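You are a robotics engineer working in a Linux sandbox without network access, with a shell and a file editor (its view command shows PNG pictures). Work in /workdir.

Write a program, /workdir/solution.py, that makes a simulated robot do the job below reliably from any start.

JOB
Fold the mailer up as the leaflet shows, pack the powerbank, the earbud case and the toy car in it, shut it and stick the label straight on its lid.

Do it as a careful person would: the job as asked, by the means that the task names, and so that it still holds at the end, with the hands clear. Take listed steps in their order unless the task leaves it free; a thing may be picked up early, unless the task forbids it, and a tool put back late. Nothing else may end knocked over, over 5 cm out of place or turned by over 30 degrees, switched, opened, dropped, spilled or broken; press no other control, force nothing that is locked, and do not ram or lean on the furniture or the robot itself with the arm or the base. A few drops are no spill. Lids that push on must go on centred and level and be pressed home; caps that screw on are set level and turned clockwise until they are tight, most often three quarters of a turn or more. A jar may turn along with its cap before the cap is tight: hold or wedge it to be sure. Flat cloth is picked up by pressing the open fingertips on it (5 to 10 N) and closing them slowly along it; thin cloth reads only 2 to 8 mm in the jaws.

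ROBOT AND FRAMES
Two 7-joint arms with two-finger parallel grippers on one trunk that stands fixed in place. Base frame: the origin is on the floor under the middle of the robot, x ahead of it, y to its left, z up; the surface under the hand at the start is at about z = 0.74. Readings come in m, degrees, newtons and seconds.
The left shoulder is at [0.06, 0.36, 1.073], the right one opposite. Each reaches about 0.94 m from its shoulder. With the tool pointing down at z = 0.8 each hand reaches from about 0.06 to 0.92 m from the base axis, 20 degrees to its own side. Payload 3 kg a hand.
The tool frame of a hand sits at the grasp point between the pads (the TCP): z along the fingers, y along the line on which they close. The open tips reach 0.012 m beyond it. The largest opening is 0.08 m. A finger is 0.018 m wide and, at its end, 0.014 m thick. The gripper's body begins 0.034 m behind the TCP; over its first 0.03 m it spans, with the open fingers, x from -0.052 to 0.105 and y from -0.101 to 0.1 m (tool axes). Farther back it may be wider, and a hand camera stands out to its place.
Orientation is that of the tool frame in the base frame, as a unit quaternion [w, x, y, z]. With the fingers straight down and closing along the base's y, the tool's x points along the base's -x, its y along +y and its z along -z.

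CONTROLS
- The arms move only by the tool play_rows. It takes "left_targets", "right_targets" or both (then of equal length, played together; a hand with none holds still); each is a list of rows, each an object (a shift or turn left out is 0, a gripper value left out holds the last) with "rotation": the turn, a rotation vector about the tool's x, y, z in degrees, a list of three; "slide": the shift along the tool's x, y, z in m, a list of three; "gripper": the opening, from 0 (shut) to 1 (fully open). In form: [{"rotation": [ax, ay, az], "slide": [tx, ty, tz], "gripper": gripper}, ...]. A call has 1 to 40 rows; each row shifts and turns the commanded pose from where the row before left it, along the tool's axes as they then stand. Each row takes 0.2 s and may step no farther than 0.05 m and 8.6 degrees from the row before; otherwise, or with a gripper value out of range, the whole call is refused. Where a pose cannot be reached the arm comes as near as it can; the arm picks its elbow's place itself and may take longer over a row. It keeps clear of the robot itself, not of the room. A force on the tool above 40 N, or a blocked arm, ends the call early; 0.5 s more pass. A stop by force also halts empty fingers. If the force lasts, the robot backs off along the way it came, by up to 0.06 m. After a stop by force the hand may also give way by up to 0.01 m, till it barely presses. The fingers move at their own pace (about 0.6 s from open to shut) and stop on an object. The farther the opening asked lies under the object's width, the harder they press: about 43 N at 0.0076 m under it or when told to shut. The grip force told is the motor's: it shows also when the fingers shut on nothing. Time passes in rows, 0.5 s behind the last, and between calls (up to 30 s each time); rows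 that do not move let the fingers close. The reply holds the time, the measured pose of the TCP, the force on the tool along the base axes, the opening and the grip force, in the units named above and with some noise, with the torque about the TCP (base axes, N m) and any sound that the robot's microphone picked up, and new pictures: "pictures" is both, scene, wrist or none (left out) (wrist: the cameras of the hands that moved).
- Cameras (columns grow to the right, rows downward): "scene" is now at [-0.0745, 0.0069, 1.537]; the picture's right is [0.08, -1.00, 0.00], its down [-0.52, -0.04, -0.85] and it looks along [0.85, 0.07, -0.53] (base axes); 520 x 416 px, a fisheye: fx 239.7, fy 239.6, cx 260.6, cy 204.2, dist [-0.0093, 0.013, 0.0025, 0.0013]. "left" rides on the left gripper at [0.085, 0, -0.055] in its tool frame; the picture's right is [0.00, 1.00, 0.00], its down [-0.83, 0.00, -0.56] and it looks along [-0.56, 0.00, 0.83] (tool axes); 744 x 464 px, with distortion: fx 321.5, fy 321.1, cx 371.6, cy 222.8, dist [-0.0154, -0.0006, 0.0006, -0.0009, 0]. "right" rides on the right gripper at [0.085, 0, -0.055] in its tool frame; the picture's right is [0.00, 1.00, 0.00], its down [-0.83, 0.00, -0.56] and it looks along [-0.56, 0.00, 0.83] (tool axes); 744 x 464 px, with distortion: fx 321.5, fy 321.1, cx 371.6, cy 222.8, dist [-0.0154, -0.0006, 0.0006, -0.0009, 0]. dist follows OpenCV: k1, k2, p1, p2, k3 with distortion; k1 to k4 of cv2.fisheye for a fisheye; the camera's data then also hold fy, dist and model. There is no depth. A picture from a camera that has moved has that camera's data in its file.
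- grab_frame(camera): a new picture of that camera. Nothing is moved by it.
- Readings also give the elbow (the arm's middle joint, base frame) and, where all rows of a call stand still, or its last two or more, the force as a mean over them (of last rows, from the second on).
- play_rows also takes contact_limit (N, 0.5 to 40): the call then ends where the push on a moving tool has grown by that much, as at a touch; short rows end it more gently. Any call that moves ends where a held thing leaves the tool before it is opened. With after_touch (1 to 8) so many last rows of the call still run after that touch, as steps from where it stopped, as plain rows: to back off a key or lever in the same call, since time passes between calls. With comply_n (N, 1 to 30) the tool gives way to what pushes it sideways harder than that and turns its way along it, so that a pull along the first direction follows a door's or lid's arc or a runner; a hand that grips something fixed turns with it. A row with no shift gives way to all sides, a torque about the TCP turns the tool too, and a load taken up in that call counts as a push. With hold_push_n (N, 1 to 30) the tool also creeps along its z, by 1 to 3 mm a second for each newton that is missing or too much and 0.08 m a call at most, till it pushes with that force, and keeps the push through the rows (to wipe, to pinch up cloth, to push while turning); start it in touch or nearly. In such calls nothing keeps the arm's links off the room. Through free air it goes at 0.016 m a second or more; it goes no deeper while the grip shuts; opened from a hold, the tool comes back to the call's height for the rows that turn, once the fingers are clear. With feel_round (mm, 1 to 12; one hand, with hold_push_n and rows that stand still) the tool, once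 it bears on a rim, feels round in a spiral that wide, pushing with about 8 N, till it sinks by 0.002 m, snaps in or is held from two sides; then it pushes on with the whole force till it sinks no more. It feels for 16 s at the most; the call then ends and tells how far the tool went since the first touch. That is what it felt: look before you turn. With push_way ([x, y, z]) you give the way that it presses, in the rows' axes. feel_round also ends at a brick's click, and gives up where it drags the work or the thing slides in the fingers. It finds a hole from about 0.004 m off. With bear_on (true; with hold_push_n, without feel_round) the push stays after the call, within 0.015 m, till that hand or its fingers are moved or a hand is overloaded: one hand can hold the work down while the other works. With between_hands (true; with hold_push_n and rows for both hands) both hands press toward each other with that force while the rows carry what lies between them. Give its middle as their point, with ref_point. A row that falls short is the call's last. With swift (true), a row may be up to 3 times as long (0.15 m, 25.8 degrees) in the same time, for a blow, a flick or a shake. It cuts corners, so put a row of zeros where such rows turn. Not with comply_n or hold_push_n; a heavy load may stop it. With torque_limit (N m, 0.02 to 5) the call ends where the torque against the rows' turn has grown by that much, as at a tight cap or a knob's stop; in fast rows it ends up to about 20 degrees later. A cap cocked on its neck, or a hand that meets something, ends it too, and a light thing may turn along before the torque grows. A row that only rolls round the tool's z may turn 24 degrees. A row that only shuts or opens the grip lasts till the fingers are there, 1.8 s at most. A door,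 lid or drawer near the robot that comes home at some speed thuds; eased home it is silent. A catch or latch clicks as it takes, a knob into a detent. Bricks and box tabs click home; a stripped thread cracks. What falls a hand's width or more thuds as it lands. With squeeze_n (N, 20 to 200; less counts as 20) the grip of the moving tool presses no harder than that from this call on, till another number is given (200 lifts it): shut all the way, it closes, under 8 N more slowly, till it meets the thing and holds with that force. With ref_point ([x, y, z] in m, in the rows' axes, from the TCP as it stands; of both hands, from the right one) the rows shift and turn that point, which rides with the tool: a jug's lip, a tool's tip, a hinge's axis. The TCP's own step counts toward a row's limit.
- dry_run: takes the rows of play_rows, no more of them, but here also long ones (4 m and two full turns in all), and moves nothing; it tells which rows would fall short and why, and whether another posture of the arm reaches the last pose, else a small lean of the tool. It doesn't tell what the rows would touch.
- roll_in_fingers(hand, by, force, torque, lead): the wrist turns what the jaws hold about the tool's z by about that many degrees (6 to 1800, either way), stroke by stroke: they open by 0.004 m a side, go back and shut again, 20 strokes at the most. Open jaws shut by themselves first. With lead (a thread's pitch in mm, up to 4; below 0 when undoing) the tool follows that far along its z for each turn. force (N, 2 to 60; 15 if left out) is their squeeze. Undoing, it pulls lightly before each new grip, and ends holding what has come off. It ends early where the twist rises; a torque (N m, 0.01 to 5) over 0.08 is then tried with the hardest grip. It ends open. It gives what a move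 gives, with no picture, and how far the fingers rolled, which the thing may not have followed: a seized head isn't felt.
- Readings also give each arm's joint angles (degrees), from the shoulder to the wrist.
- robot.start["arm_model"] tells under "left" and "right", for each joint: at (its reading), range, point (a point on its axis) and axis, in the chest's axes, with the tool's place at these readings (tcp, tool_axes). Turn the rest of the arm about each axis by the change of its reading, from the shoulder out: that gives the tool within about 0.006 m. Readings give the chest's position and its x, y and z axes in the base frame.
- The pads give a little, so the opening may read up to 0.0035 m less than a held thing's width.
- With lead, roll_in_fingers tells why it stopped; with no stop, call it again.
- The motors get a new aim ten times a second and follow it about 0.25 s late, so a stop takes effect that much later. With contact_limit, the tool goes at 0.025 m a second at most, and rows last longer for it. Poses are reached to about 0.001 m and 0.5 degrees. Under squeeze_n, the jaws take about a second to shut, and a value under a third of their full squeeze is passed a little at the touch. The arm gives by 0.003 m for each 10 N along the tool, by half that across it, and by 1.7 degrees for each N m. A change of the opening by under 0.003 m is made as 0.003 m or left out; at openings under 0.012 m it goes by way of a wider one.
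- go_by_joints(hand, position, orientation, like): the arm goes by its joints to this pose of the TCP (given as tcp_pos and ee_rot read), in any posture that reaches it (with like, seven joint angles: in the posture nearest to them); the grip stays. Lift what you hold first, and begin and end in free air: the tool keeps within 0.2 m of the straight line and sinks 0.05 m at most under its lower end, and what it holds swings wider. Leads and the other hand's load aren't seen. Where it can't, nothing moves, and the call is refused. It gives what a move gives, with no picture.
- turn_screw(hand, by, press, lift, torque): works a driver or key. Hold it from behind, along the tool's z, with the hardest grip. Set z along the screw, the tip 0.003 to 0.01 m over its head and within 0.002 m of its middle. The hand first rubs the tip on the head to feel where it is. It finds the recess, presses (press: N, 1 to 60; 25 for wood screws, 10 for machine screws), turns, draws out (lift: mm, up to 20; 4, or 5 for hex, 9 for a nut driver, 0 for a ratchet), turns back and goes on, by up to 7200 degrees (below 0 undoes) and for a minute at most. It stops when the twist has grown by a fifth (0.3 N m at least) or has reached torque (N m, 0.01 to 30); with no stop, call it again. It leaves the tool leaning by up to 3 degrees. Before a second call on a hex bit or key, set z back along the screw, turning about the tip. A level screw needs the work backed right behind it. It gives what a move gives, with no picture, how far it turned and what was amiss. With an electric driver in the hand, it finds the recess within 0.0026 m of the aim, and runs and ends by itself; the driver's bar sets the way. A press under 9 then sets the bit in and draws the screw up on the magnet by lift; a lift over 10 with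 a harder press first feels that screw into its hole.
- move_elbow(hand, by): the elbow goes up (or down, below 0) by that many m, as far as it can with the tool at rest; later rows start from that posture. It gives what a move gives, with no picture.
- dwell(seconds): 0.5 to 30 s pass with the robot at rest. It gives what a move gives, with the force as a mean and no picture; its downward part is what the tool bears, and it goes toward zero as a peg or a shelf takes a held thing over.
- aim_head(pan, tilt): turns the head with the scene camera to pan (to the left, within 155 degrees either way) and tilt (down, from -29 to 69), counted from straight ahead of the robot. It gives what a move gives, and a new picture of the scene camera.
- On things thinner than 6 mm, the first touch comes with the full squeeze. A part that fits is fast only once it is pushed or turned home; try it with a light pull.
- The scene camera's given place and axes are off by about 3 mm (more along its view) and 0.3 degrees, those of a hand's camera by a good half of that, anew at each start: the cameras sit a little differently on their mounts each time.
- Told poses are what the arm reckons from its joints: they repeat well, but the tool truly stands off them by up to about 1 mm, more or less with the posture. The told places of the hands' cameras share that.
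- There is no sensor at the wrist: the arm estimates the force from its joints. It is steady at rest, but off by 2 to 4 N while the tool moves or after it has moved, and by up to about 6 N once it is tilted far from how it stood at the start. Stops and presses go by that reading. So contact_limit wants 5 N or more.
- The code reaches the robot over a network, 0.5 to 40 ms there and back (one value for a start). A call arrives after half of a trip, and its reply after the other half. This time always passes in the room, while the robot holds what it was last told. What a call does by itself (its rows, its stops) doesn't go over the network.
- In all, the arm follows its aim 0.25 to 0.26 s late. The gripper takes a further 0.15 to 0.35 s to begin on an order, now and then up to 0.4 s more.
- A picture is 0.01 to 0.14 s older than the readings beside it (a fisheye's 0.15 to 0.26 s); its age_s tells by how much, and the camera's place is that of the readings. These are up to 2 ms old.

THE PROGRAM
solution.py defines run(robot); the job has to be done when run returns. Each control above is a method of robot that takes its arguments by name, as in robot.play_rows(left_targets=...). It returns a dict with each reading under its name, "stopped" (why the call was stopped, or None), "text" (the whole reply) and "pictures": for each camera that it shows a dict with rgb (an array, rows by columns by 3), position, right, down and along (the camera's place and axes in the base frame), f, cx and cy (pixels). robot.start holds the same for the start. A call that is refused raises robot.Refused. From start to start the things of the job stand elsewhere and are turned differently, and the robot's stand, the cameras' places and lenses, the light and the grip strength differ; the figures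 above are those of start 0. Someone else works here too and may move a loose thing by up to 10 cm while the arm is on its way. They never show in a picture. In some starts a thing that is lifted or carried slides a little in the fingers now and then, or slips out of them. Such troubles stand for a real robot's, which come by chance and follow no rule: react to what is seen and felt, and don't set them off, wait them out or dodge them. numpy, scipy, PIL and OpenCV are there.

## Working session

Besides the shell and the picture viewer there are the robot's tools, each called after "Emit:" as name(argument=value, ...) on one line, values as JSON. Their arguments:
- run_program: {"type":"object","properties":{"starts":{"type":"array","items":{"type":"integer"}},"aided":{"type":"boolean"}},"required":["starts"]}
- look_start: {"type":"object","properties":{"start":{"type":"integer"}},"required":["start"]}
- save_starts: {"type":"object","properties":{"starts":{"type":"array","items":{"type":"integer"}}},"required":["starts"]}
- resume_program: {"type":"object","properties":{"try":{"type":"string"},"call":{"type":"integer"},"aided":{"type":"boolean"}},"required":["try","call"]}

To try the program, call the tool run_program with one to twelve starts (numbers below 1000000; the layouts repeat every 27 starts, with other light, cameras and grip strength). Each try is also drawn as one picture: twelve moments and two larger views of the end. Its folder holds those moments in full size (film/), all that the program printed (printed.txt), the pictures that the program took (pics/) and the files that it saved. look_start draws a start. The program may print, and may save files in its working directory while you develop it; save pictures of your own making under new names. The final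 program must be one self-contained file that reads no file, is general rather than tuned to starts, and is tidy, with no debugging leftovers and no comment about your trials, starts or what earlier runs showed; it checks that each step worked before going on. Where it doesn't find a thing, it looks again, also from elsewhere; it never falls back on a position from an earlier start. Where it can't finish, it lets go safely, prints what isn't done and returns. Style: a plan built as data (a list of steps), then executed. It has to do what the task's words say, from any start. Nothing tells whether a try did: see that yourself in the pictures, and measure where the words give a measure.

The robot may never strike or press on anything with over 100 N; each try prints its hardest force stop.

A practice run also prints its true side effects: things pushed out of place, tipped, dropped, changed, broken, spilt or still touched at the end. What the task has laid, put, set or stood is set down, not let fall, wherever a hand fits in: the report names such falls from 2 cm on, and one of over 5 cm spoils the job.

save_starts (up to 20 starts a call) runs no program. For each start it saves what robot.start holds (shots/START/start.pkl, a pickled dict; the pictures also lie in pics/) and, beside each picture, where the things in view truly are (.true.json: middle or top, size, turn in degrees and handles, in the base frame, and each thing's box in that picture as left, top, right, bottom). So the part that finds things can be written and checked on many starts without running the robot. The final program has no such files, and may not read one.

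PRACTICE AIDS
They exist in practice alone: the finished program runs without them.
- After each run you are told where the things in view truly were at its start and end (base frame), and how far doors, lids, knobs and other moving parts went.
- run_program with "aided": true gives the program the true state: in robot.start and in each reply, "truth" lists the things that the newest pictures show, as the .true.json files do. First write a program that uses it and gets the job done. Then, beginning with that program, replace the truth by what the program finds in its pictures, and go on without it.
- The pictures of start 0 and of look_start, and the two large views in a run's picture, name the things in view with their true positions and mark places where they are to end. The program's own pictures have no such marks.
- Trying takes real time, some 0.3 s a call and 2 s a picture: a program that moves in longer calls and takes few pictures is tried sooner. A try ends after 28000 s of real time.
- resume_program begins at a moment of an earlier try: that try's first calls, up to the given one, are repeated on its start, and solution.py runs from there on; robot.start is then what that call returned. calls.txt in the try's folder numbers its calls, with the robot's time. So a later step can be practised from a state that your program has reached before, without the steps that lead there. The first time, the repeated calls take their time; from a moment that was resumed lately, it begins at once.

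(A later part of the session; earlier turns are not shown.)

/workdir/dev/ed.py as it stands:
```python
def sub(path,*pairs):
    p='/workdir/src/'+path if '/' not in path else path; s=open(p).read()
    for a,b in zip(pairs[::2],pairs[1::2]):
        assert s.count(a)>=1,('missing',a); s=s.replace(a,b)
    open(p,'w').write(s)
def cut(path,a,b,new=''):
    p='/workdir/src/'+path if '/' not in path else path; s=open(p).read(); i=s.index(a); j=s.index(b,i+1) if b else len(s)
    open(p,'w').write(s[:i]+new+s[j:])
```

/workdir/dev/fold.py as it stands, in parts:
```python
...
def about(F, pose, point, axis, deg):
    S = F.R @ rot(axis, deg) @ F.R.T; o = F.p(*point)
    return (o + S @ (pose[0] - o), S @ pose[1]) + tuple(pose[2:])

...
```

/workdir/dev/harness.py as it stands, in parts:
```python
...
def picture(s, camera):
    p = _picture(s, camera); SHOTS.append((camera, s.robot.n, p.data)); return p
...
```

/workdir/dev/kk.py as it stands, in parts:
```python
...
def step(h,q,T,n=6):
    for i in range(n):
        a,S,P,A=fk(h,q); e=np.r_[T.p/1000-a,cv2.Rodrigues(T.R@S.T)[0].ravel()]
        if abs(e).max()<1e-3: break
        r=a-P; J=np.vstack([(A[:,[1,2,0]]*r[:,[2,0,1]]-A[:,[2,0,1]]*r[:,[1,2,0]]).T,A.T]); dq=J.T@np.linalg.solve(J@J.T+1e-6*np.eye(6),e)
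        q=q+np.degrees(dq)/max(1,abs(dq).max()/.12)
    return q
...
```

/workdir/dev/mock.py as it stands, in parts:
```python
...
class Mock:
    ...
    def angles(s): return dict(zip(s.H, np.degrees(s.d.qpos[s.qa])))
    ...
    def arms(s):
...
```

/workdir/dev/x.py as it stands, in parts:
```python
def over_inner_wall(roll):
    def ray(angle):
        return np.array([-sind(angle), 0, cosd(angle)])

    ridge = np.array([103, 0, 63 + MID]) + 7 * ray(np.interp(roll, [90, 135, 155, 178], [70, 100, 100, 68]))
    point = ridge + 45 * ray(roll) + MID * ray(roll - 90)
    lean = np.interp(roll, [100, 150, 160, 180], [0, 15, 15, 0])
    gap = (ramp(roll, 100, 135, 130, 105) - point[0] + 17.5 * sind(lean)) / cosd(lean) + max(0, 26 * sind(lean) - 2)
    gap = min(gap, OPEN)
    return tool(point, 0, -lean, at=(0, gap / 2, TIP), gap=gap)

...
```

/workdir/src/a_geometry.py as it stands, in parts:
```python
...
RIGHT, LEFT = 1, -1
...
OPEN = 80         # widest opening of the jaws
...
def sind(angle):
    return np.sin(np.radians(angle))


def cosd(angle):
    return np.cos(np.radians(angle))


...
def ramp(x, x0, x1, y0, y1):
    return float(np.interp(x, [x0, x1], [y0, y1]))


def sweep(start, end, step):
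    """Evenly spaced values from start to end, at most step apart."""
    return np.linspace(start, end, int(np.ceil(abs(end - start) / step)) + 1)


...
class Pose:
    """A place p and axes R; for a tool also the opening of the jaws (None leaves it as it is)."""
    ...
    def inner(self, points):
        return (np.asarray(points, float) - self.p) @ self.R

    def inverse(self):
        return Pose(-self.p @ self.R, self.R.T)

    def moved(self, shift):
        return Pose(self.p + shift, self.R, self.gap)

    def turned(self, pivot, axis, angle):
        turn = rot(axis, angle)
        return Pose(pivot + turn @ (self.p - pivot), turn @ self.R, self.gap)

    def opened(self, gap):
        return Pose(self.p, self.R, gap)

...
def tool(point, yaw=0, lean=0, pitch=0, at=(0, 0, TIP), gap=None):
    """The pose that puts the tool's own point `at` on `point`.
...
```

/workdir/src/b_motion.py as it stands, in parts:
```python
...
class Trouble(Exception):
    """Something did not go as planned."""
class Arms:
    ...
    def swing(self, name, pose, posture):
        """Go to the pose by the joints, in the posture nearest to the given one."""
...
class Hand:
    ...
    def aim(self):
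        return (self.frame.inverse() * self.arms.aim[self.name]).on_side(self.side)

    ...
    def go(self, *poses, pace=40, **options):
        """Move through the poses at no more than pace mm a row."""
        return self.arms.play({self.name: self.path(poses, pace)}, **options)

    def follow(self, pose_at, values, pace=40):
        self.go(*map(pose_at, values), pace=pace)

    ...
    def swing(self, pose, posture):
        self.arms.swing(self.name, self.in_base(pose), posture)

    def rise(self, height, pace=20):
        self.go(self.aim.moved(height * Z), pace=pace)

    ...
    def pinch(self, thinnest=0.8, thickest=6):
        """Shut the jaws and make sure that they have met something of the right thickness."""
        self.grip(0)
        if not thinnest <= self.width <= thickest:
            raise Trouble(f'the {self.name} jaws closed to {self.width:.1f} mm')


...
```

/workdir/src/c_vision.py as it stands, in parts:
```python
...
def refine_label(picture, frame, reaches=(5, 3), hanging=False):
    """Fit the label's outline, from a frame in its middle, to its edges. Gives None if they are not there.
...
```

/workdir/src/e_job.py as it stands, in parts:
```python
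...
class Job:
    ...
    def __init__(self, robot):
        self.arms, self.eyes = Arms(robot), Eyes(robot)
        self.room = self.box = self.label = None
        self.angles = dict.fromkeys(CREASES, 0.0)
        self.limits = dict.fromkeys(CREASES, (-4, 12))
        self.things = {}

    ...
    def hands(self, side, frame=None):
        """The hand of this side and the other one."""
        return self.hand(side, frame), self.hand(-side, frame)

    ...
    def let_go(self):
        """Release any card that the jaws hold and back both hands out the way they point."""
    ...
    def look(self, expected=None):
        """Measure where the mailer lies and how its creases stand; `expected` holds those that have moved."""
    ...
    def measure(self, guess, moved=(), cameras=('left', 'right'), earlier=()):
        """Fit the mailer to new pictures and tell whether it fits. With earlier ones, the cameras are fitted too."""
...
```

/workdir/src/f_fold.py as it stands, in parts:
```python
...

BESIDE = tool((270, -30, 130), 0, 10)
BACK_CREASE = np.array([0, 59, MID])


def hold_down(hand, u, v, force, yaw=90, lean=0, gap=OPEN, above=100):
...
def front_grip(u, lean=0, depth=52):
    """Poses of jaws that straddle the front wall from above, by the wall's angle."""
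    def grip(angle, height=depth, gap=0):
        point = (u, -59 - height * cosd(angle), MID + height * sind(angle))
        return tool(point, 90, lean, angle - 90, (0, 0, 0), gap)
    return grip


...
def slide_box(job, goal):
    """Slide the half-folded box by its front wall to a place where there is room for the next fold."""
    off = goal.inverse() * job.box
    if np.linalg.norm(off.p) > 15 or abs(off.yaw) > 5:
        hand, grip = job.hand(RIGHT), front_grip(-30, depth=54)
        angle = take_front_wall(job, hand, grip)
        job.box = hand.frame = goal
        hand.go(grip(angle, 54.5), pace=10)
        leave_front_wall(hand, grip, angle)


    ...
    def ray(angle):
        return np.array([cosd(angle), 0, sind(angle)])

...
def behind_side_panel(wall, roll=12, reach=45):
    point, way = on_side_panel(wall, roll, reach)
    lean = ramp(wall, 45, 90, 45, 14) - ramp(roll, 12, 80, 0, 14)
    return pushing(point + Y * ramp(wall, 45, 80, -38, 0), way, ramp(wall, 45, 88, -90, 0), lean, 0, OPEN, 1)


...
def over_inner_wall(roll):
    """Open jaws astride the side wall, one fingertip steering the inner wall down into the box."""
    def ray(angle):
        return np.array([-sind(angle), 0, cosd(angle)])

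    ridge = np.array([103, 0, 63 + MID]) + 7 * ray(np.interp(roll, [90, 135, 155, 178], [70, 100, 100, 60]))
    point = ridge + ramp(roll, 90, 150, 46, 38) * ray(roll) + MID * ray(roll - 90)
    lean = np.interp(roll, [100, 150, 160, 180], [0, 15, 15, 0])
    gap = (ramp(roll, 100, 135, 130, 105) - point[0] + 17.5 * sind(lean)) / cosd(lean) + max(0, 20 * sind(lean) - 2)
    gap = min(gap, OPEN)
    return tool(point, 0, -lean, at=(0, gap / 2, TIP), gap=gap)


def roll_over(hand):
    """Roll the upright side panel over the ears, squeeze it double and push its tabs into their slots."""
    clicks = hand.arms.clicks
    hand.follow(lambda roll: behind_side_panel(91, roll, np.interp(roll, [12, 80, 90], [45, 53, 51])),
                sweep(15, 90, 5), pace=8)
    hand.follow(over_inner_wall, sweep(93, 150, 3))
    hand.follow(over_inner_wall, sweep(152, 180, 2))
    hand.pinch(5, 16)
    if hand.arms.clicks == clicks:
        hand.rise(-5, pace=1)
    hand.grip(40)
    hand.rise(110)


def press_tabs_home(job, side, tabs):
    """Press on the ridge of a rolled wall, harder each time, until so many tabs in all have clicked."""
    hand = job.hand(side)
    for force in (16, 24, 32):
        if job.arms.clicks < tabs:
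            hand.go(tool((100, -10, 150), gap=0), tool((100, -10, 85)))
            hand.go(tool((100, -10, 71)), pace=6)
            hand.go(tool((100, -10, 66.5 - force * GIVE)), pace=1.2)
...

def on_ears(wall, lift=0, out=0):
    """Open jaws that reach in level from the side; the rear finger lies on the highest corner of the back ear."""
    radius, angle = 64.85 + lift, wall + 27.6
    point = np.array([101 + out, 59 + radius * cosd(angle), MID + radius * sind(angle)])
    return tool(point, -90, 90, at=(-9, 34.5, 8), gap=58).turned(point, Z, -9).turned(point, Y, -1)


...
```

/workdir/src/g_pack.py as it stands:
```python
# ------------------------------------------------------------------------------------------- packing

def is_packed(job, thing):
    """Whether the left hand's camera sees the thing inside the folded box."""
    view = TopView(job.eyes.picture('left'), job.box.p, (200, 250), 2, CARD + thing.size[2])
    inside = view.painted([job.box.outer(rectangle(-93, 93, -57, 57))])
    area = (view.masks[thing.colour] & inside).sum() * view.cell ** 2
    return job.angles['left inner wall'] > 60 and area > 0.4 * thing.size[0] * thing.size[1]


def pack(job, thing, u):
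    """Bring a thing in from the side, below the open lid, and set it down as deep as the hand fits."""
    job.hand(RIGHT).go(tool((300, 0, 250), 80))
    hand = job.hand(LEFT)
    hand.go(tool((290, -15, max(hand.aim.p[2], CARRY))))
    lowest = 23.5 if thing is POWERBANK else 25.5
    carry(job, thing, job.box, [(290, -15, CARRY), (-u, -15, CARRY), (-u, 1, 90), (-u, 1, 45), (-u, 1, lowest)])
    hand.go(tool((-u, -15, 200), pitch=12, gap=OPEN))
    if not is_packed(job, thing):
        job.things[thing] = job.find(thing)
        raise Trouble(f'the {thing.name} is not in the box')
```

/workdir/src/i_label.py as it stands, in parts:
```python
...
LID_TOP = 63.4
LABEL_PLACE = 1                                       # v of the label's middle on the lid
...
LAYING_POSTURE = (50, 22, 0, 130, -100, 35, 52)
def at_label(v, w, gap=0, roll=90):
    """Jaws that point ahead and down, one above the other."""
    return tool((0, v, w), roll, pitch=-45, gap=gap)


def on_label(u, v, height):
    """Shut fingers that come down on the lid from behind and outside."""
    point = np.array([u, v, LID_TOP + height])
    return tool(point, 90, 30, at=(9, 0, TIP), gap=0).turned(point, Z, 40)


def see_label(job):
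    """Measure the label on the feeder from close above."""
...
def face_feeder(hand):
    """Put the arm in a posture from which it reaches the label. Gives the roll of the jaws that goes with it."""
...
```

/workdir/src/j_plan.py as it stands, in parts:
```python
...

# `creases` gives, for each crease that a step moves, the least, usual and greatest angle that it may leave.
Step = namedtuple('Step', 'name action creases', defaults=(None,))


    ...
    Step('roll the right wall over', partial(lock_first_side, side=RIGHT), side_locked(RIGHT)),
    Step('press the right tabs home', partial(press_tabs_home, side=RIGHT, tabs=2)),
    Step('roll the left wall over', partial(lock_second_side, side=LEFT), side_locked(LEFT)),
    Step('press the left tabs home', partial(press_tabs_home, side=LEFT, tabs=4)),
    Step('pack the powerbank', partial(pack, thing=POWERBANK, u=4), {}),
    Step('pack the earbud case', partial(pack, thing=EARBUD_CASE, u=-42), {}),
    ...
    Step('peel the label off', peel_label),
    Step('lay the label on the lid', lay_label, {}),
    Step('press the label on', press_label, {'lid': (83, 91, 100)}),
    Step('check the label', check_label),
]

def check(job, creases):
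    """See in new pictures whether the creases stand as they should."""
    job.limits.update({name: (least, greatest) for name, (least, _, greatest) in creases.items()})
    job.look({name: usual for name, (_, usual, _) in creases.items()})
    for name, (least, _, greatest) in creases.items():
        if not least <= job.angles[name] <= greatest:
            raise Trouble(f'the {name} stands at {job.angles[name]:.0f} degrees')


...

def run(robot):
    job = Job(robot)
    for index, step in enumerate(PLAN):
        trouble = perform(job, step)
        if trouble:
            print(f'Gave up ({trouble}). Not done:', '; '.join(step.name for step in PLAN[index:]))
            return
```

```bash
cd /workdir && cat dev/ed.py; cat src/e_prepare.py src/h_shut.py src/i_label.py src/d_room.py
```

```text
def sub(path,*pairs):
    p='/workdir/src/'+path if '/' not in path else path; s=open(p).read()
    for a,b in zip(pairs[::2],pairs[1::2]):
        assert s.count(a)>=1,('missing',a); s=s.replace(a,b)
    open(p,'w').write(s)
def cut(path,a,b,new=''):
    p='/workdir/src/'+path if '/' not in path else path; s=open(p).read(); i=s.index(a); j=s.index(b,i+1) if b else len(s)
    open(p,'w').write(s[:i]+new+s[j:])
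# ------------------------------------------------------------------------------ preparing the table

CARRY = 110                                           # height of the fingertips on the way with a thing
GRIP_HEIGHT = {POWERBANK: 10, EARBUD_CASE: 10, TOY_CAR: 9}


def survey(job):
    """Find everything and map the table."""
    job.raise_hands()
    job.eyes.face_table()
    picture = job.eyes.picture('scene')
    job.box = find_blank(picture) or job.search(find_blank, 'mailer')
    job.label = find_block(picture, LABEL, FEEDER_TOP) or job.find(LABEL, FEEDER_TOP)
    job.things = {thing: find_block(picture, thing) or job.find(thing) for thing in THINGS}
    job.room = Room(picture, job.box, job.things, job.label)


def take_thing(job, thing):
    """Pick a thing up with the left hand, after a close look at where it lies now. Gives that hand."""
    width = thing.size[0]
    for viewpoint in ((0, 0, 75), (0, 20, 75), (25, 0, 95), (-25, 30, 95), (0, -20, 110), (0, 0, 75)):
        hand = job.hand(LEFT, job.things[thing])
        hand.go(tool(CARRY * Z, gap=OPEN), tool(viewpoint))
        seen = find_block(job.eyes.picture('left'), thing, middle=hand.frame.p, half=(170, 170), cell=1)
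        job.things[thing] = seen or job.find(thing)
        if not seen or np.linalg.norm(seen.p - hand.frame.p) > 30:
            continue
        hand.frame = on_table(*seen.p[:2], hand.frame.yaw + wrap(seen.yaw - hand.frame.yaw, 180))
        hand.go(tool(36 * Z, gap=width + 16), pace=10)
        if not hand.go(tool(GRIP_HEIGHT[thing] * Z), pace=3, contact_limit=8):
            hand.grip(0)
            hand.rise(12, pace=6)
            if holds(hand, thing):
                return hand
            hand.rise(-12, pace=4)
            hand.grip(width + 16)
        hand.rise(60)
    raise Trouble(f'the {thing.name} could not be picked up')


def holds(hand, thing):
    return abs(hand.width - thing.size[0]) < 7


def set_down(hand, thing, point):
    hand.go(tool(point), pace=3, contact_limit=8)
    hand.grip(thing.size[0] + 6)
    hand.go(tool((*point[:2], CARRY)), pace=20)


def carry(job, thing, frame, route):
    """Take a thing along a route of fingertip places in the frame and let go of it at the last one."""
    for _ in range(4):
        hand = take_thing(job, thing)
        source = hand.frame
        try:
            hand.go(tool(route[0][2] * Z), pace=20)
            hand.frame = frame
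            for point in route[:-1]:
                if holds(hand, thing):
                    hand.go(tool(point), pace=30)
        except Trouble:
            hand.frame = source
            hand.go(Pose((*hand.aim.p[:2], CARRY + TIP), hand.aim.R), tool(CARRY * Z), tool(24 * Z), pace=20)
            set_down(hand, thing, (GRIP_HEIGHT[thing] + 1) * Z)
            raise
        if holds(hand, thing):
            set_down(hand, thing, route[-1])
            return
        hand.go(Pose((*hand.aim.p[:2], CARRY), hand.aim.R, OPEN))
        if is_packed(job, thing):
            return
        job.things[thing] = job.find(thing)
    raise Trouble(f'the {thing.name} keeps slipping out of the fingers')


def clear_work_area(job):
    """Set aside those things that the blank or the hands would run into."""
    needed = job.room.needed(job.box)

    def room_left(thing):
        return job.room.view.read(needed, job.things[thing].outer(rectangle(-0.5, 0.5, -0.5, 0.5) * thing.size)).min()

    for thing in sorted(THINGS, key=room_left, reverse=True):
        if room_left(thing) < 15:
            others = {other: frame for other, frame in job.things.items() if other != thing}
            spot = job.room.spot_aside(job.things[thing], needed, others)
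            carry(job, thing, spot, [(0, 0, 48), (0, 0, 24), (0, 0, GRIP_HEIGHT[thing] + 1)])
            job.things[thing] = spot
    job.look()


def drag_blank(job, route):
    """Press on the flat blank with both hands and draw it through the frames of the route."""
    def pressing(height):
        return tool((118, 0, CARD + height), 90, gap=0)

    middle, turn = job.box * MIDDLE_OF_BLANK, wrap(route[-1].yaw - job.box.yaw)
    stance = job.box.inverse() * on_table(*middle.p[:2], -90 - turn / 2)
    hands = job.hands(RIGHT, job.box * stance)
    together(hands, [[pressing(90), pressing(20)]] * 2)
    together(hands, [[pressing(4)]] * 2, pace=8)
    together(hands, [[pressing(-7 * GIVE)]] * 2, pace=1.2)
    with suppress(Trouble):
        job.arms.play({hand.name: [frame * stance * hand.aim.on_side(hand.side) for frame in route] for hand in hands})
    reached = job.arms.aim['right'] * (stance * pressing(0)).inverse()
    job.box = on_table(*reached.p[:2], reached.yaw)
    together(hands, [[hand.aim.moved(10 * Z)] for hand in hands], pace=3)


def square_blank(job):
    """Slide and turn the blank until it lies square with its front wall over the table's edge."""
    for _ in range(6):
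        off = job.room.at_edge.inverse() * job.box
        if abs(off.p[0]) < 20 and abs(off.p[1]) < 7 and abs(off.yaw) < 4:
            return
        route = job.room.route(job.box, job.things)
        stroke = abs(off.yaw) / np.ceil(abs(off.yaw) / 70 + 1e-6) + 0.1
        drag_blank(job, [frame for frame in route if abs(wrap(frame.yaw - job.box.yaw)) <= stroke])
        job.look()
    raise Trouble('the blank does not follow the hands')


def calibrate_cameras(job):
    """Find how the cameras sit on the hands, from pictures of the flat blank taken from several sides."""
    pictures = []
    for view in (tool((200, 60, 150), 135, 5), tool((190, -25, 110), 80, 10), tool((165, -70, 170), 15)):
        pictures += map(job.eyes.picture, SIDE.values())
        together(job.onlookers(), [[view]] * 2)
    if not job.measure(job.angles, earlier=pictures):
        raise Trouble('the pictures of the blank do not agree')


# ---------------------------------------------------------------------------------- shutting the lid

LID_CREASE = np.array([0, 60, 63 + MID])
FLAP_CREASE = LID_CREASE + 114.5 * Z


def crease_flap(job):
    """Pinch the tuck flap from the side and turn it forward."""
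    def on_flap(angle, gap=0, out=0):
        pose = tool(FLAP_CREASE + (78 + out, 0, 42 + 0.3 * out), -90, 84, at=(0, 0, 0), gap=gap)
        pose = pose.turned(FLAP_CREASE, X, angle).moved(-Z * ramp(angle, 0, 10, 0, 1.2))
        return pose.turned(LID_CREASE, X, job.lid_tilt + ramp(angle, 0, 15, 0, 9))

    hand = job.hand(RIGHT)
    hand.go(tool((250, 0, 220), 0, 20), on_flap(0, 50, 50))
    hand.go(on_flap(0, 50), pace=20)
    hand.pinch()
    hand.follow(on_flap, sweep(4, 92, 4))
    hand.follow(on_flap, sweep(92, 47, 5))
    hand.grip(24)
    hand.go(on_flap(45, 24, 50), tool((250, 0, 220), 0, 20))


def on_wing(angle, height, reach):
    """A point on the outer face of a wing of the upright lid."""
    along, outward = np.array([cosd(angle), -sind(angle), 0]), np.array([sind(angle), cosd(angle), 0])
    return LID_CREASE + (92, -0.5, height) + reach * along + MID * outward


def crease_wing(job, side):
    """Curl a wing forward with one finger while the other backs the lid; the other hand holds the box."""
    def curling(angle, out=0, lid_yields=0):
        edge = ramp(angle, 85, 95, FINGER, 0)
        point = on_wing(angle, 78, 36 + edge)
        gap = LID_CREASE[1] - point[1] + ramp(angle, 90, 115, 17.5, 2.5) if angle > 90 else 54
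        forward = np.interp(angle, [0, 20, 50, 95], [0, lid_yields, lid_yields, 0])
        return tool(point + (out, -forward, 0), -90, 75, at=(9, -gap / 2 - edge, TIP), gap=gap)

    def on_side_wall(w):
        return tool((100, -38 - 0.15 * (w - 44), w), pitch=-12, at=(0, 0, 0), gap=34)

    hand, holder = job.hands(side)
    away = tool((230, -60, 150), gap=34)
    holder.go(away, on_side_wall(110), on_side_wall(75))
    holder.go(on_side_wall(44), pace=10)
    holder.pinch(5, 14)
    hand.go(tool((260, 20, 220), 0, 20), tool((240, 90, 200), -45, 30), curling(-20, 50), curling(-20))
    hand.follow(partial(curling, lid_yields=10), sweep(-10, 104, 5))
    hand.go(*map(curling, sweep(96, 32, 8)), curling(25, 50), tool((250, 30, 200), -15, 30))
    holder.grip(34)
    holder.go(on_side_wall(100), away)


def tuck_wings(job):
    """Squeeze both wings in and bring the lid half down, until they are caught between the side walls."""
    def on_lid(wing, lid=0, back=0, gap=52):
        point = on_wing(wing, 80, 36)
        pose = tool(point, -90, 90, at=(0, -gap / 2, TIP + back), gap=gap)
        return pose.turned(point, Z, 18).turned(point, X, 53).turned(LID_CREASE, X, lid)

    def both(poses):
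        together(hands, [poses, poses])

    hands = job.hands(RIGHT)
    away = tool((240, 40, 190), -15, 30)
    both([away, on_lid(30, back=50, gap=62)])
    both([on_lid(30, back=back, gap=62) for back in (30, 10, 0)])
    both([on_lid(wing, gap=62) for wing in sweep(34, 98, 4.3)])
    both([on_lid(98)])
    both([on_lid(98, lid) for lid in sweep(2, 50, 2.3)])
    both([on_lid(wing, 50) for wing in sweep(95, 78, 3.5)])
    both([on_lid(78, 50, back, 75) for back in (0, 3, 6, 10, 20, 40, 60, 80)])
    both([on_lid(78, 50, 100).moved(40 * Z), away])


def shut_lid(job):
    """Bend the flap in between two fingers, lead it behind the front wall and press the lid home."""
    def ray(angle):
        return np.array([0, -sind(angle), cosd(angle)])

    def on_lid(lid):
        return crease + 80 * ray(lid) + MID * ray(lid - 90)

    def pressing(lid, pitch=0, gap=60):
        return tool(on_lid(lid), 90, 0, pitch, (0, -gap / 2, TIP), gap)

    def bending(lid, flap):
        span = crease + 114.5 * ray(lid) + 33 * ray(lid + flap) + MID * ray(lid + flap - 90) - on_lid(lid)
        return pressing(lid, np.degrees(np.arctan2(span[2], -span[1])), np.linalg.norm(span))

    def behind_box(v, back=0):
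        point = np.array([64, v, 56])
        return tool(point, -90, 76, at=(9, -FINGER, TIP + back), gap=0).turned(point, Z, 20)

    hand, backstop = job.hands(RIGHT)
    crease = np.array([-15, 59, 63 + MID])
    backstop.go(tool((240, 60, 150), -45, 30, gap=0), behind_box(80, 60), behind_box(70))
    backstop.go(behind_box(61.5), pace=3)
    hand.go(bending(35, 50).moved(70 * Z), bending(35, 50).moved(10 * Z))
    hand.follow(lambda lid: bending(lid, 50), sweep(35, 50, 3), pace=5)
    hand.follow(partial(bending, 50), sweep(52, 111, 2.9))
    hand.follow(lambda lid: bending(lid, ramp(lid, 64, 70, 111, 108)), sweep(51, 70, 1))
    hand.follow(lambda t: bending(70 + 6 * t, 108 - 40 * t), sweep(0.1, 1, 0.1))
    backstop.go(behind_box(70), behind_box(80, 80), tool((240, 60, 150), -45, 30))
    hand.follow(pressing, (80, 88, 91), pace=1.5)
    hand.go(pressing(93), pace=1)
    hand.follow(pressing, sweep(90, 72, 2))
    hand.rise(60)


# ----------------------------------------------------------------------------------------- labelling

LID_TOP = 63.4
LABEL_PLACE = 1                                       # v of the label's middle on the lid
PEELING_POSTURES = ((96, -72, -115, 141, -141, 24, -32), (114, 74, -65, 155, 149, 32, 28), (50, 22, 0, 130, -100, 35, 52))
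LAYING_POSTURE = (50, 22, 0, 130, -100, 35, 52)


def at_label(v, w, gap=0, roll=90):
    """Jaws that point ahead and down, one above the other."""
    return tool((0, v, w), roll, pitch=-45, gap=gap)


def on_label(u, v, height):
    """Shut fingers that come down on the lid from behind and outside."""
    point = np.array([u, v, LID_TOP + height])
    return tool(point, 90, 30, at=(9, 0, TIP), gap=0).turned(point, Z, 40)


def see_label(job):
    """Measure the label on the feeder from close above."""
    for _ in range(3):
        hand = job.hand(RIGHT, on_table(*job.label.p[:2]))
        hand.go(tool((0, 30, 260), gap=OPEN), tool((0, 30, 170), pitch=10))
        picture = job.eyes.picture('right')
        seen = find_block(picture, LABEL, FEEDER_TOP, middle=job.label.p, half=(170, 170), cell=1)
        seen = seen and refine_label(picture, seen.moved(FEEDER_TOP * Z))
        job.label = on_table(*seen.p[:2], seen.yaw) if seen else job.find(LABEL, FEEDER_TOP)
        if seen:
            return
    raise Trouble('the label is not to be seen on the feeder')


def face_feeder(hand):
    """Put the arm in a posture from which it reaches the label. Gives the roll of the jaws that goes with it."""
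    for posture, roll in product(PEELING_POSTURES, (90, -90)):
        with suppress(Trouble):
            hand.swing(at_label(-50, 170, roll=roll), posture)
            if hand.can_reach([at_label(v, w, roll=roll) for v, w in ((-55, 78), (-28, 78), (-22, 110), (0, 190))]):
                return roll
    raise Trouble('the feeder is out of reach')


def peel_label(job):
    """Pinch the end of the label that juts out of the feeder and lift it off."""
    see_label(job)
    hand = job.hand(RIGHT, job.label)
    grip = partial(at_label, roll=face_feeder(hand))
    hand.go(grip(-55, 78, 30), pace=20)
    hand.go(grip(-28, 78, 30), pace=5)
    hand.go(grip(-26, 81, 16), grip(-26, 81, 16), grip(-25, 84, 16))
    hand.grip(0)
    hand.go(grip(-24, 92), grip(-20, 110), pace=3)
    hand.go(grip(0, 190), pace=12)


def lay_label(job):
    """Check how the label hangs, touch its far edge down on the lid and roll it on toward the fingers."""
    def rolled(slope):
        far_edge = np.array([0, LABEL_PLACE + 43, LID_TOP + 1.1])
        reach = free - 2.3 * ((48 - slope) / 38) ** 2
        return straight.moved(far_edge + reach * np.array([0, -cosd(slope), sind(slope)]) - tips)

    hand, helper = job.hands(RIGHT)
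    roll = 90 if hand.aim.R[2, 1] < 0 else -90
    job.measure(job.angles, cameras=('left',))
    helper.go(on_label(120, 110, 90).opened(OPEN))
    hand.swing(at_label(-10, 200, roll=roll), LAYING_POSTURE[:6] + (LAYING_POSTURE[6] + roll - 90,))
    hand.go(at_label(-10, 150, roll=roll), pace=12)
    tips = np.array([0, -10, 150])
    label = Pose(tips + 27 * Y).turned(tips, X, -50)
    label = refine_label(job.eyes.picture('left'), job.box * label, (16, 8, 4, 3), hanging=True)
    if not label:
        raise Trouble('the label is not in the fingers')
    label = job.box.inverse() * label
    free = 43 - label.inner(tips)[1]
    straight = hand.aim.turned(tips, label.R[:, 2], np.degrees(np.arcsin(label.R[0, 1])))
    straight = straight.moved(X * label.inner(tips)[0])
    hand.go(rolled(48).moved(12 * Z), pace=8)
    hand.follow(rolled, sweep(48, 9, 3), pace=3)
    helper.go(on_label(60, 70, 50), on_label(18, LABEL_PLACE + 30, 8), pace=15)
    helper.go(on_label(18, LABEL_PLACE + 30, -3.5), pace=1.2)
    hand.go(*[rolled(9).moved(gap / 2 * np.array([0, cosd(45), sind(45)])).opened(gap) for gap in (8, 14, 20, 20, 20)])
    start = hand.aim
    hand.go(start.moved((0, -7, 3)), start.moved((0, -37, 6)), pace=2)
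    hand.go(start.moved((0, -47, 34)), start.moved((120, -40, 110)), pace=20)
    helper.rise(20, pace=5)


def press_label(job):
    """Press the label on along its whole length."""
    hand = job.hand(LEFT)
    for v in (30, 0, -30):
        def over(height):
            return tool((0, LABEL_PLACE + v, LID_TOP + height), gap=20)

        hand.go(over(25))
        hand.go(over(5), pace=6)
        hand.go(over(-4.5), pace=1.2)
        hand.go(over(25), pace=6)


def check_label(job):
    for camera in SIDE.values():
        picture = job.eyes.picture(camera)
        label = refine_label(picture, job.box * Pose((0, LABEL_PLACE, LID_TOP)), (12, 6, 3))
        if label and abs(wrap(label.yaw - job.box.yaw)) < 5:
            return
    raise Trouble('the label does not lie flat and straight on the lid')


# ------------------------------------------------------------------------------- room on the table

def zone(right, left=None):
    """An area round the mailer, from the (u, v) corners of its two halves, listed from front to back."""
    return np.array([(u, v, 0) for u, v in right] + [(-u, v, 0) for u, v in (left or right)[::-1]], float)


BLANK = zone([(155, -122), (160, -62), (237, -54), (237, 54), (160, 62), (146, 215), (85, 293)])
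BACK_FOLD_ZONE = zone([(325, -122), (325, 25), (248, 30), (248, 102), (146, 215), (85, 293)],
                      [(250, -122), (250, 305), (110, 330), (70, 293)])
WORK_ZONE = zone([(353, -185), (383, -85), (353, 15), (313, 22), (304, 105), (238, 112), (238, 190), (100, 216)])
LOW_WORK_ZONE = zone([(345, -190), (345, 15), (305, 90), (255, 175), (200, 280), (85, 293)])
MIDDLE_OF_BLANK = Pose((0, 20, 0))


class Room:
    """A map of the table top: its front edge, what stands on it for good, and the places to work at."""

    def __init__(self, picture, blank, things, label):
        self.view = view = TopView(picture)
        wood = view.masks['wood']
        across = slice(*view.cells([(0, -400), (0, 400)])[:, 1])
        shade = np.median(np.log(view.rgb[across, :, 1] + 1), 0)
        first = np.argmax((wood | view.masks['teal'])[across].mean(0) > 0.8)
        self.edge = view.corner[0] + view.cell * (first - 2 + np.argmax(np.gradient(shade)[first - 2:first + 10]))
        self.top = view.painted([rectangle(self.edge, 2000, -2000, 2000)])
        loose = view.distances(view.painted([blank.outer(BLANK)]) | self.taken_by(things)) < 24
        fixed = view.without_slivers(self.top & (1 - wood) & ~loose, 16)
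        self.clearance = view.distances(fixed | view.painted([label.outer(rectangle(-60, 60, -20, 98)),
                                                              label.outer(rectangle(-31, 31, -43, 43))]))
        nearest = self.edge + 78
        self.at_edge = self.place_for(BLANK, (max(self.edge + 90, 400), 20), nearest, self.edge + 102)
        self.for_back_fold = self.place_for(BACK_FOLD_ZONE, (480, 40), max(nearest, 400), 560)
        self.for_work = self.place_for(WORK_ZONE, (520, 20), max(nearest, 510), max(nearest, 530))

    def taken_by(self, things):
        return self.view.painted([frame.outer(rectangle(-0.5, 0.5, -0.5, 0.5) * thing.size)
                                  for thing, frame in things.items()])

    def place_for(self, area, wish, nearest, farthest):
        """The mailer's frame nearest to the wish at which this area round it is free."""
        points = np.vstack([along_outline(area * size, 10)[0] for size in (1, 0.8, 0.6)])

        def worth(frame):
            free = self.view.read(self.clearance, frame.outer(points)).min()
            return min(free, 14) - 0.1 * np.linalg.norm(frame.p[:2] - wish)

        return max((on_table(x, y) for x in sweep(nearest, farthest, 6) for y in sweep(0, 216, 6)), key=worth)

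    def route(self, blank, things):
        """Frames, a few mm apart, through which the flat blank slides to the table's edge without touching anything."""
        def leg(a, b):
            count = int(np.hypot(np.linalg.norm((b - a)[:2]), 2.1 * (b - a)[2]) / 3.5)
            return list(np.linspace(a, b, count + 2)[1:])

        def worth(places):
            free = [self.view.read(clearance, (on_table(*place) * back).outer(rim)).min() for place in places[::3]]
            return -np.square(np.minimum(free, 24) - 24).sum() / 20 - len(places)

        clearance = np.minimum(self.clearance, self.view.distances(self.taken_by(things))) if things else self.clearance
        rim, back = along_outline(BLANK, 15)[0], MIDDLE_OF_BLANK.inverse()
        goal = np.array([*(self.at_edge * MIDDLE_OF_BLANK).p[:2], -90])
        start = np.array([*(blank * MIDDLE_OF_BLANK).p[:2], wrap(blank.yaw + 90) - 90])
        options = [leg(start, goal)] if abs(start[2] - goal[2]) < 60 else []
        for spot in [start[:2]] + [(self.edge + x, y) for x in (130, 170, 210) for y in range(-40, 181, 40)]:
            before, after = np.array([*spot, start[2]]), np.array([*spot, goal[2]])
            options.append(leg(start, before) + leg(before, after) + leg(after, goal))
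        return [on_table(*place) * back for place in max(options, key=worth)]

    def needed(self, blank):
        """Distances from all that the blank and the low parts of the hands will sweep over."""
        areas = [frame.outer(BLANK) for frame in self.route(blank, {})[::3]]
        for a, b in ((self.at_edge, self.for_back_fold), (self.for_back_fold, self.for_work)):
            areas += [frame.outer(BLANK) for frame in a.toward(b, 15)]
        areas += [self.for_back_fold.outer(rectangle(-200, 0, 0, 280)), self.for_work.outer(LOW_WORK_ZONE)]
        return self.view.distances(self.view.painted(areas))

    def spot_aside(self, frame, needed, others):
        """The nearest free spot within the left hand's easy reach at which a thing is out of the way."""
        places = self.view.places(np.indices(needed.shape)[::-1].transpose(1, 2, 0))
        reach = np.linalg.norm(places - (60, 360), axis=-1)
        spare = np.min([needed - 60, self.clearance - 90, places[..., 0] - self.edge - 60, reach - 340, 740 - reach,
                        self.view.distances(self.taken_by(others)) - 62], 0)
        worth = np.minimum(spare, 0) - 0.02 * np.linalg.norm(places - frame.p[:2], axis=-1)
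        return on_table(*places[np.unravel_index(worth.argmax(), worth.shape)])
```

```bash
cd /workdir && cat > dev/t.py <<'E'
from ed import *
sub('f_fold.py',
"BESIDE = tool((270, -30, 130), 0, 10)\n", "BESIDE = tool((270, -30, 130), 0, 10)\nAWAY = tool((300, 0, 250), 80)\nDOUBLE_WALL = 9.2   # thickness of a side wall with the ears inside it\n",
"""        hand, grip = job.hand(RIGHT), front_grip(-30, depth=54)
""", """        hand, grip = job.hand(RIGHT), front_grip(-30, depth=54)
        job.hand(LEFT, goal).go(AWAY)
""",
"[70, 100, 100, 60]", "[70, 100, 100, 68]", "ramp(roll, 90, 150, 46, 38) * ray(roll)", "45 * ray(roll)", "max(0, 20 * sind(lean) - 2)", "max(0, 26 * sind(lean) - 2)")
cut('f_fold.py', 'def roll_over', 'def on_ears', '''def roll_over(hand):
    """Roll the upright side panel over the ears, squeeze it double and push its tabs into their slots."""
    astride, both_in = over_inner_wall(180).opened(None).moved(2 * Z), hand.arms.clicks + 2
    hand.follow(lambda roll: behind_side_panel(91, roll, np.interp(roll, [12, 80, 90], [45, 53, 51])),
                sweep(15, 90, 5), pace=8)
    hand.follow(over_inner_wall, sweep(93, 150, 3))
    hand.go(*map(over_inner_wall, sweep(152, 176, 2)), astride.opened(DOUBLE_WALL - 1.4))
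    for depth in (9, 10.5, 12):
        hand.pinch(7, 13)
        # Under a light grip the fingers slide down the wall until the hand bears on its ridge.
        hand.grip(DOUBLE_WALL - 0.7)
        hand.go(astride.moved(-depth * Z), pace=0.7)
        if hand.arms.clicks >= both_in:
            hand.grip(40)
            hand.rise(120)
            return
        hand.go(astride, pace=2)
    raise Trouble('the tabs have not clicked into their slots')


''')
sub('g_pack.py', "tool((300, 0, 250), 80)", "AWAY")
sub('e_job.py', "self.room = self.box = self.label = None", "self.room = self.box = self.label = self.held_label = None")
sub('i_label.py', "PEELING_POSTURES =", "SHOWN_AT = np.array([0, -10, 150])                    # where the fingertips show the label to the other hand\nPEELING_POSTURES =")
cut('i_label.py', 'def peel_label', "    hand.go(rolled(48).moved", '''def see_held_label(job):
    """Hold the label over the box and measure with the other hand's camera how it hangs in the fingers."""
    hand, helper = job.hands(RIGHT)
    roll = 90 if hand.aim.R[2, 1] < 0 else -90
    expected = job.box * Pose(SHOWN_AT + 27 * Y).turned(SHOWN_AT, X, -50)
    views = [on_label(*place).opened(OPEN) for place in ((120, 110, 90), (130, 130, 115), (145, 95, 100))]
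    helper.go(views[0])
    hand.swing(at_label(-10, 200, roll=roll), LAYING_POSTURE[:6] + (LAYING_POSTURE[6] + roll - 90,))
    hand.go(at_label(*SHOWN_AT[1:], roll=roll), pace=12)
    for view in views:
        helper.go(view)
        label = refine_label(job.eyes.picture('left'), expected, (16, 8, 4, 3), hanging=True)
        if label:
            return job.box.inverse() * label
    raise Trouble('the label is not in the fingers')


def peel_label(job):
    """Pinch the end of the label that juts out of the feeder, lift it off and bring it to the box."""
    see_label(job)
    hand = job.hand(RIGHT, job.label)
    grip = partial(at_label, roll=face_feeder(hand))
    hand.go(grip(-55, 78, 30), pace=20)
    hand.go(grip(-28, 78, 30), pace=5)
    hand.go(grip(-26, 81, 16), grip(-26, 81, 16), grip(-25, 84, 16))
    hand.grip(0)
    hand.go(grip(-24, 92), grip(-20, 110), pace=3)
    hand.go(grip(0, 190), pace=12)
    job.measure(job.angles, cameras=('left',))
    job.held_label = see_held_label(job)


def lay_label(job):
    """Touch the label's far edge down on the lid and roll it on toward the fingers."""
    def rolled(slope):
        far_edge = np.array([0, LABEL_PLACE + 43, LID_TOP + 1.1])
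        reach = 43 - tips[1] - 2.3 * ((48 - slope) / 38) ** 2
        return straight.moved(far_edge + reach * np.array([0, -cosd(slope), sind(slope)]) - SHOWN_AT)

    hand, helper = job.hands(RIGHT)
    label, job.held_label = job.held_label, None
    if not label:
        raise Trouble('the label has left the fingers')
    tips = label.inner(SHOWN_AT)
    straight = hand.aim.turned(SHOWN_AT, label.R[:, 2], np.degrees(np.arcsin(label.R[0, 1]))).moved(tips[0] * X)
''')
sub('j_plan.py',
"""# `creases` gives, for each crease that a step moves, the least, usual and greatest angle that it may leave.
Step = namedtuple('Step', 'name action creases', defaults=(None,))""",
"""# `creases` gives, for each crease that a step moves, the least, usual and greatest angle that it may leave.
# `test` checks what else the step should have brought about. A step that has neither checks itself.
Step = namedtuple('Step', 'name action creases test', defaults=(None, None))""",
"    Step('press the right tabs home', partial(press_tabs_home, side=RIGHT, tabs=2)),\n", "",
"    Step('press the left tabs home', partial(press_tabs_home, side=LEFT, tabs=4)),\n", "",
"lay_label, {})", "lay_label, {}, check_label)", "{'lid': (83, 91, 100)}),\n    Step('check the label', check_label),", "{'lid': (83, 91, 100)}, check_label),")
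cut('j_plan.py', 'def check(', 'def run(', '''def check(job, step):
    """See in new pictures whether the step has done what it should."""
    creases = step.creases or {}
    job.limits.update({name: (least, greatest) for name, (least, _, greatest) in creases.items()})
    job.look({name: usual for name, (_, usual, _) in creases.items()})
    for name, (least, _, greatest) in creases.items():
        if not least <= job.angles[name] <= greatest:
            raise Trouble(f'the {name} stands at {job.angles[name]:.0f} degrees')
    if step.test:
        step.test(job)


def perform(job, step):
    """Do one step and check it, up to three times. Gives the last trouble if it never worked."""
    for _ in range(3):
        try:
            step.action(job)
            if step.creases is not None:
                check(job, step)
            return None
        except Trouble as trouble:
            last_trouble = trouble
        job.let_go()
        with suppress(Trouble):
            if job.room:
                check(job, step)
            if step.creases or step.test:
                return None
    return last_trouble


''')
E
python3 dev/t.py && ./build vision=1 truth=0
```

```text
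(no output)
```

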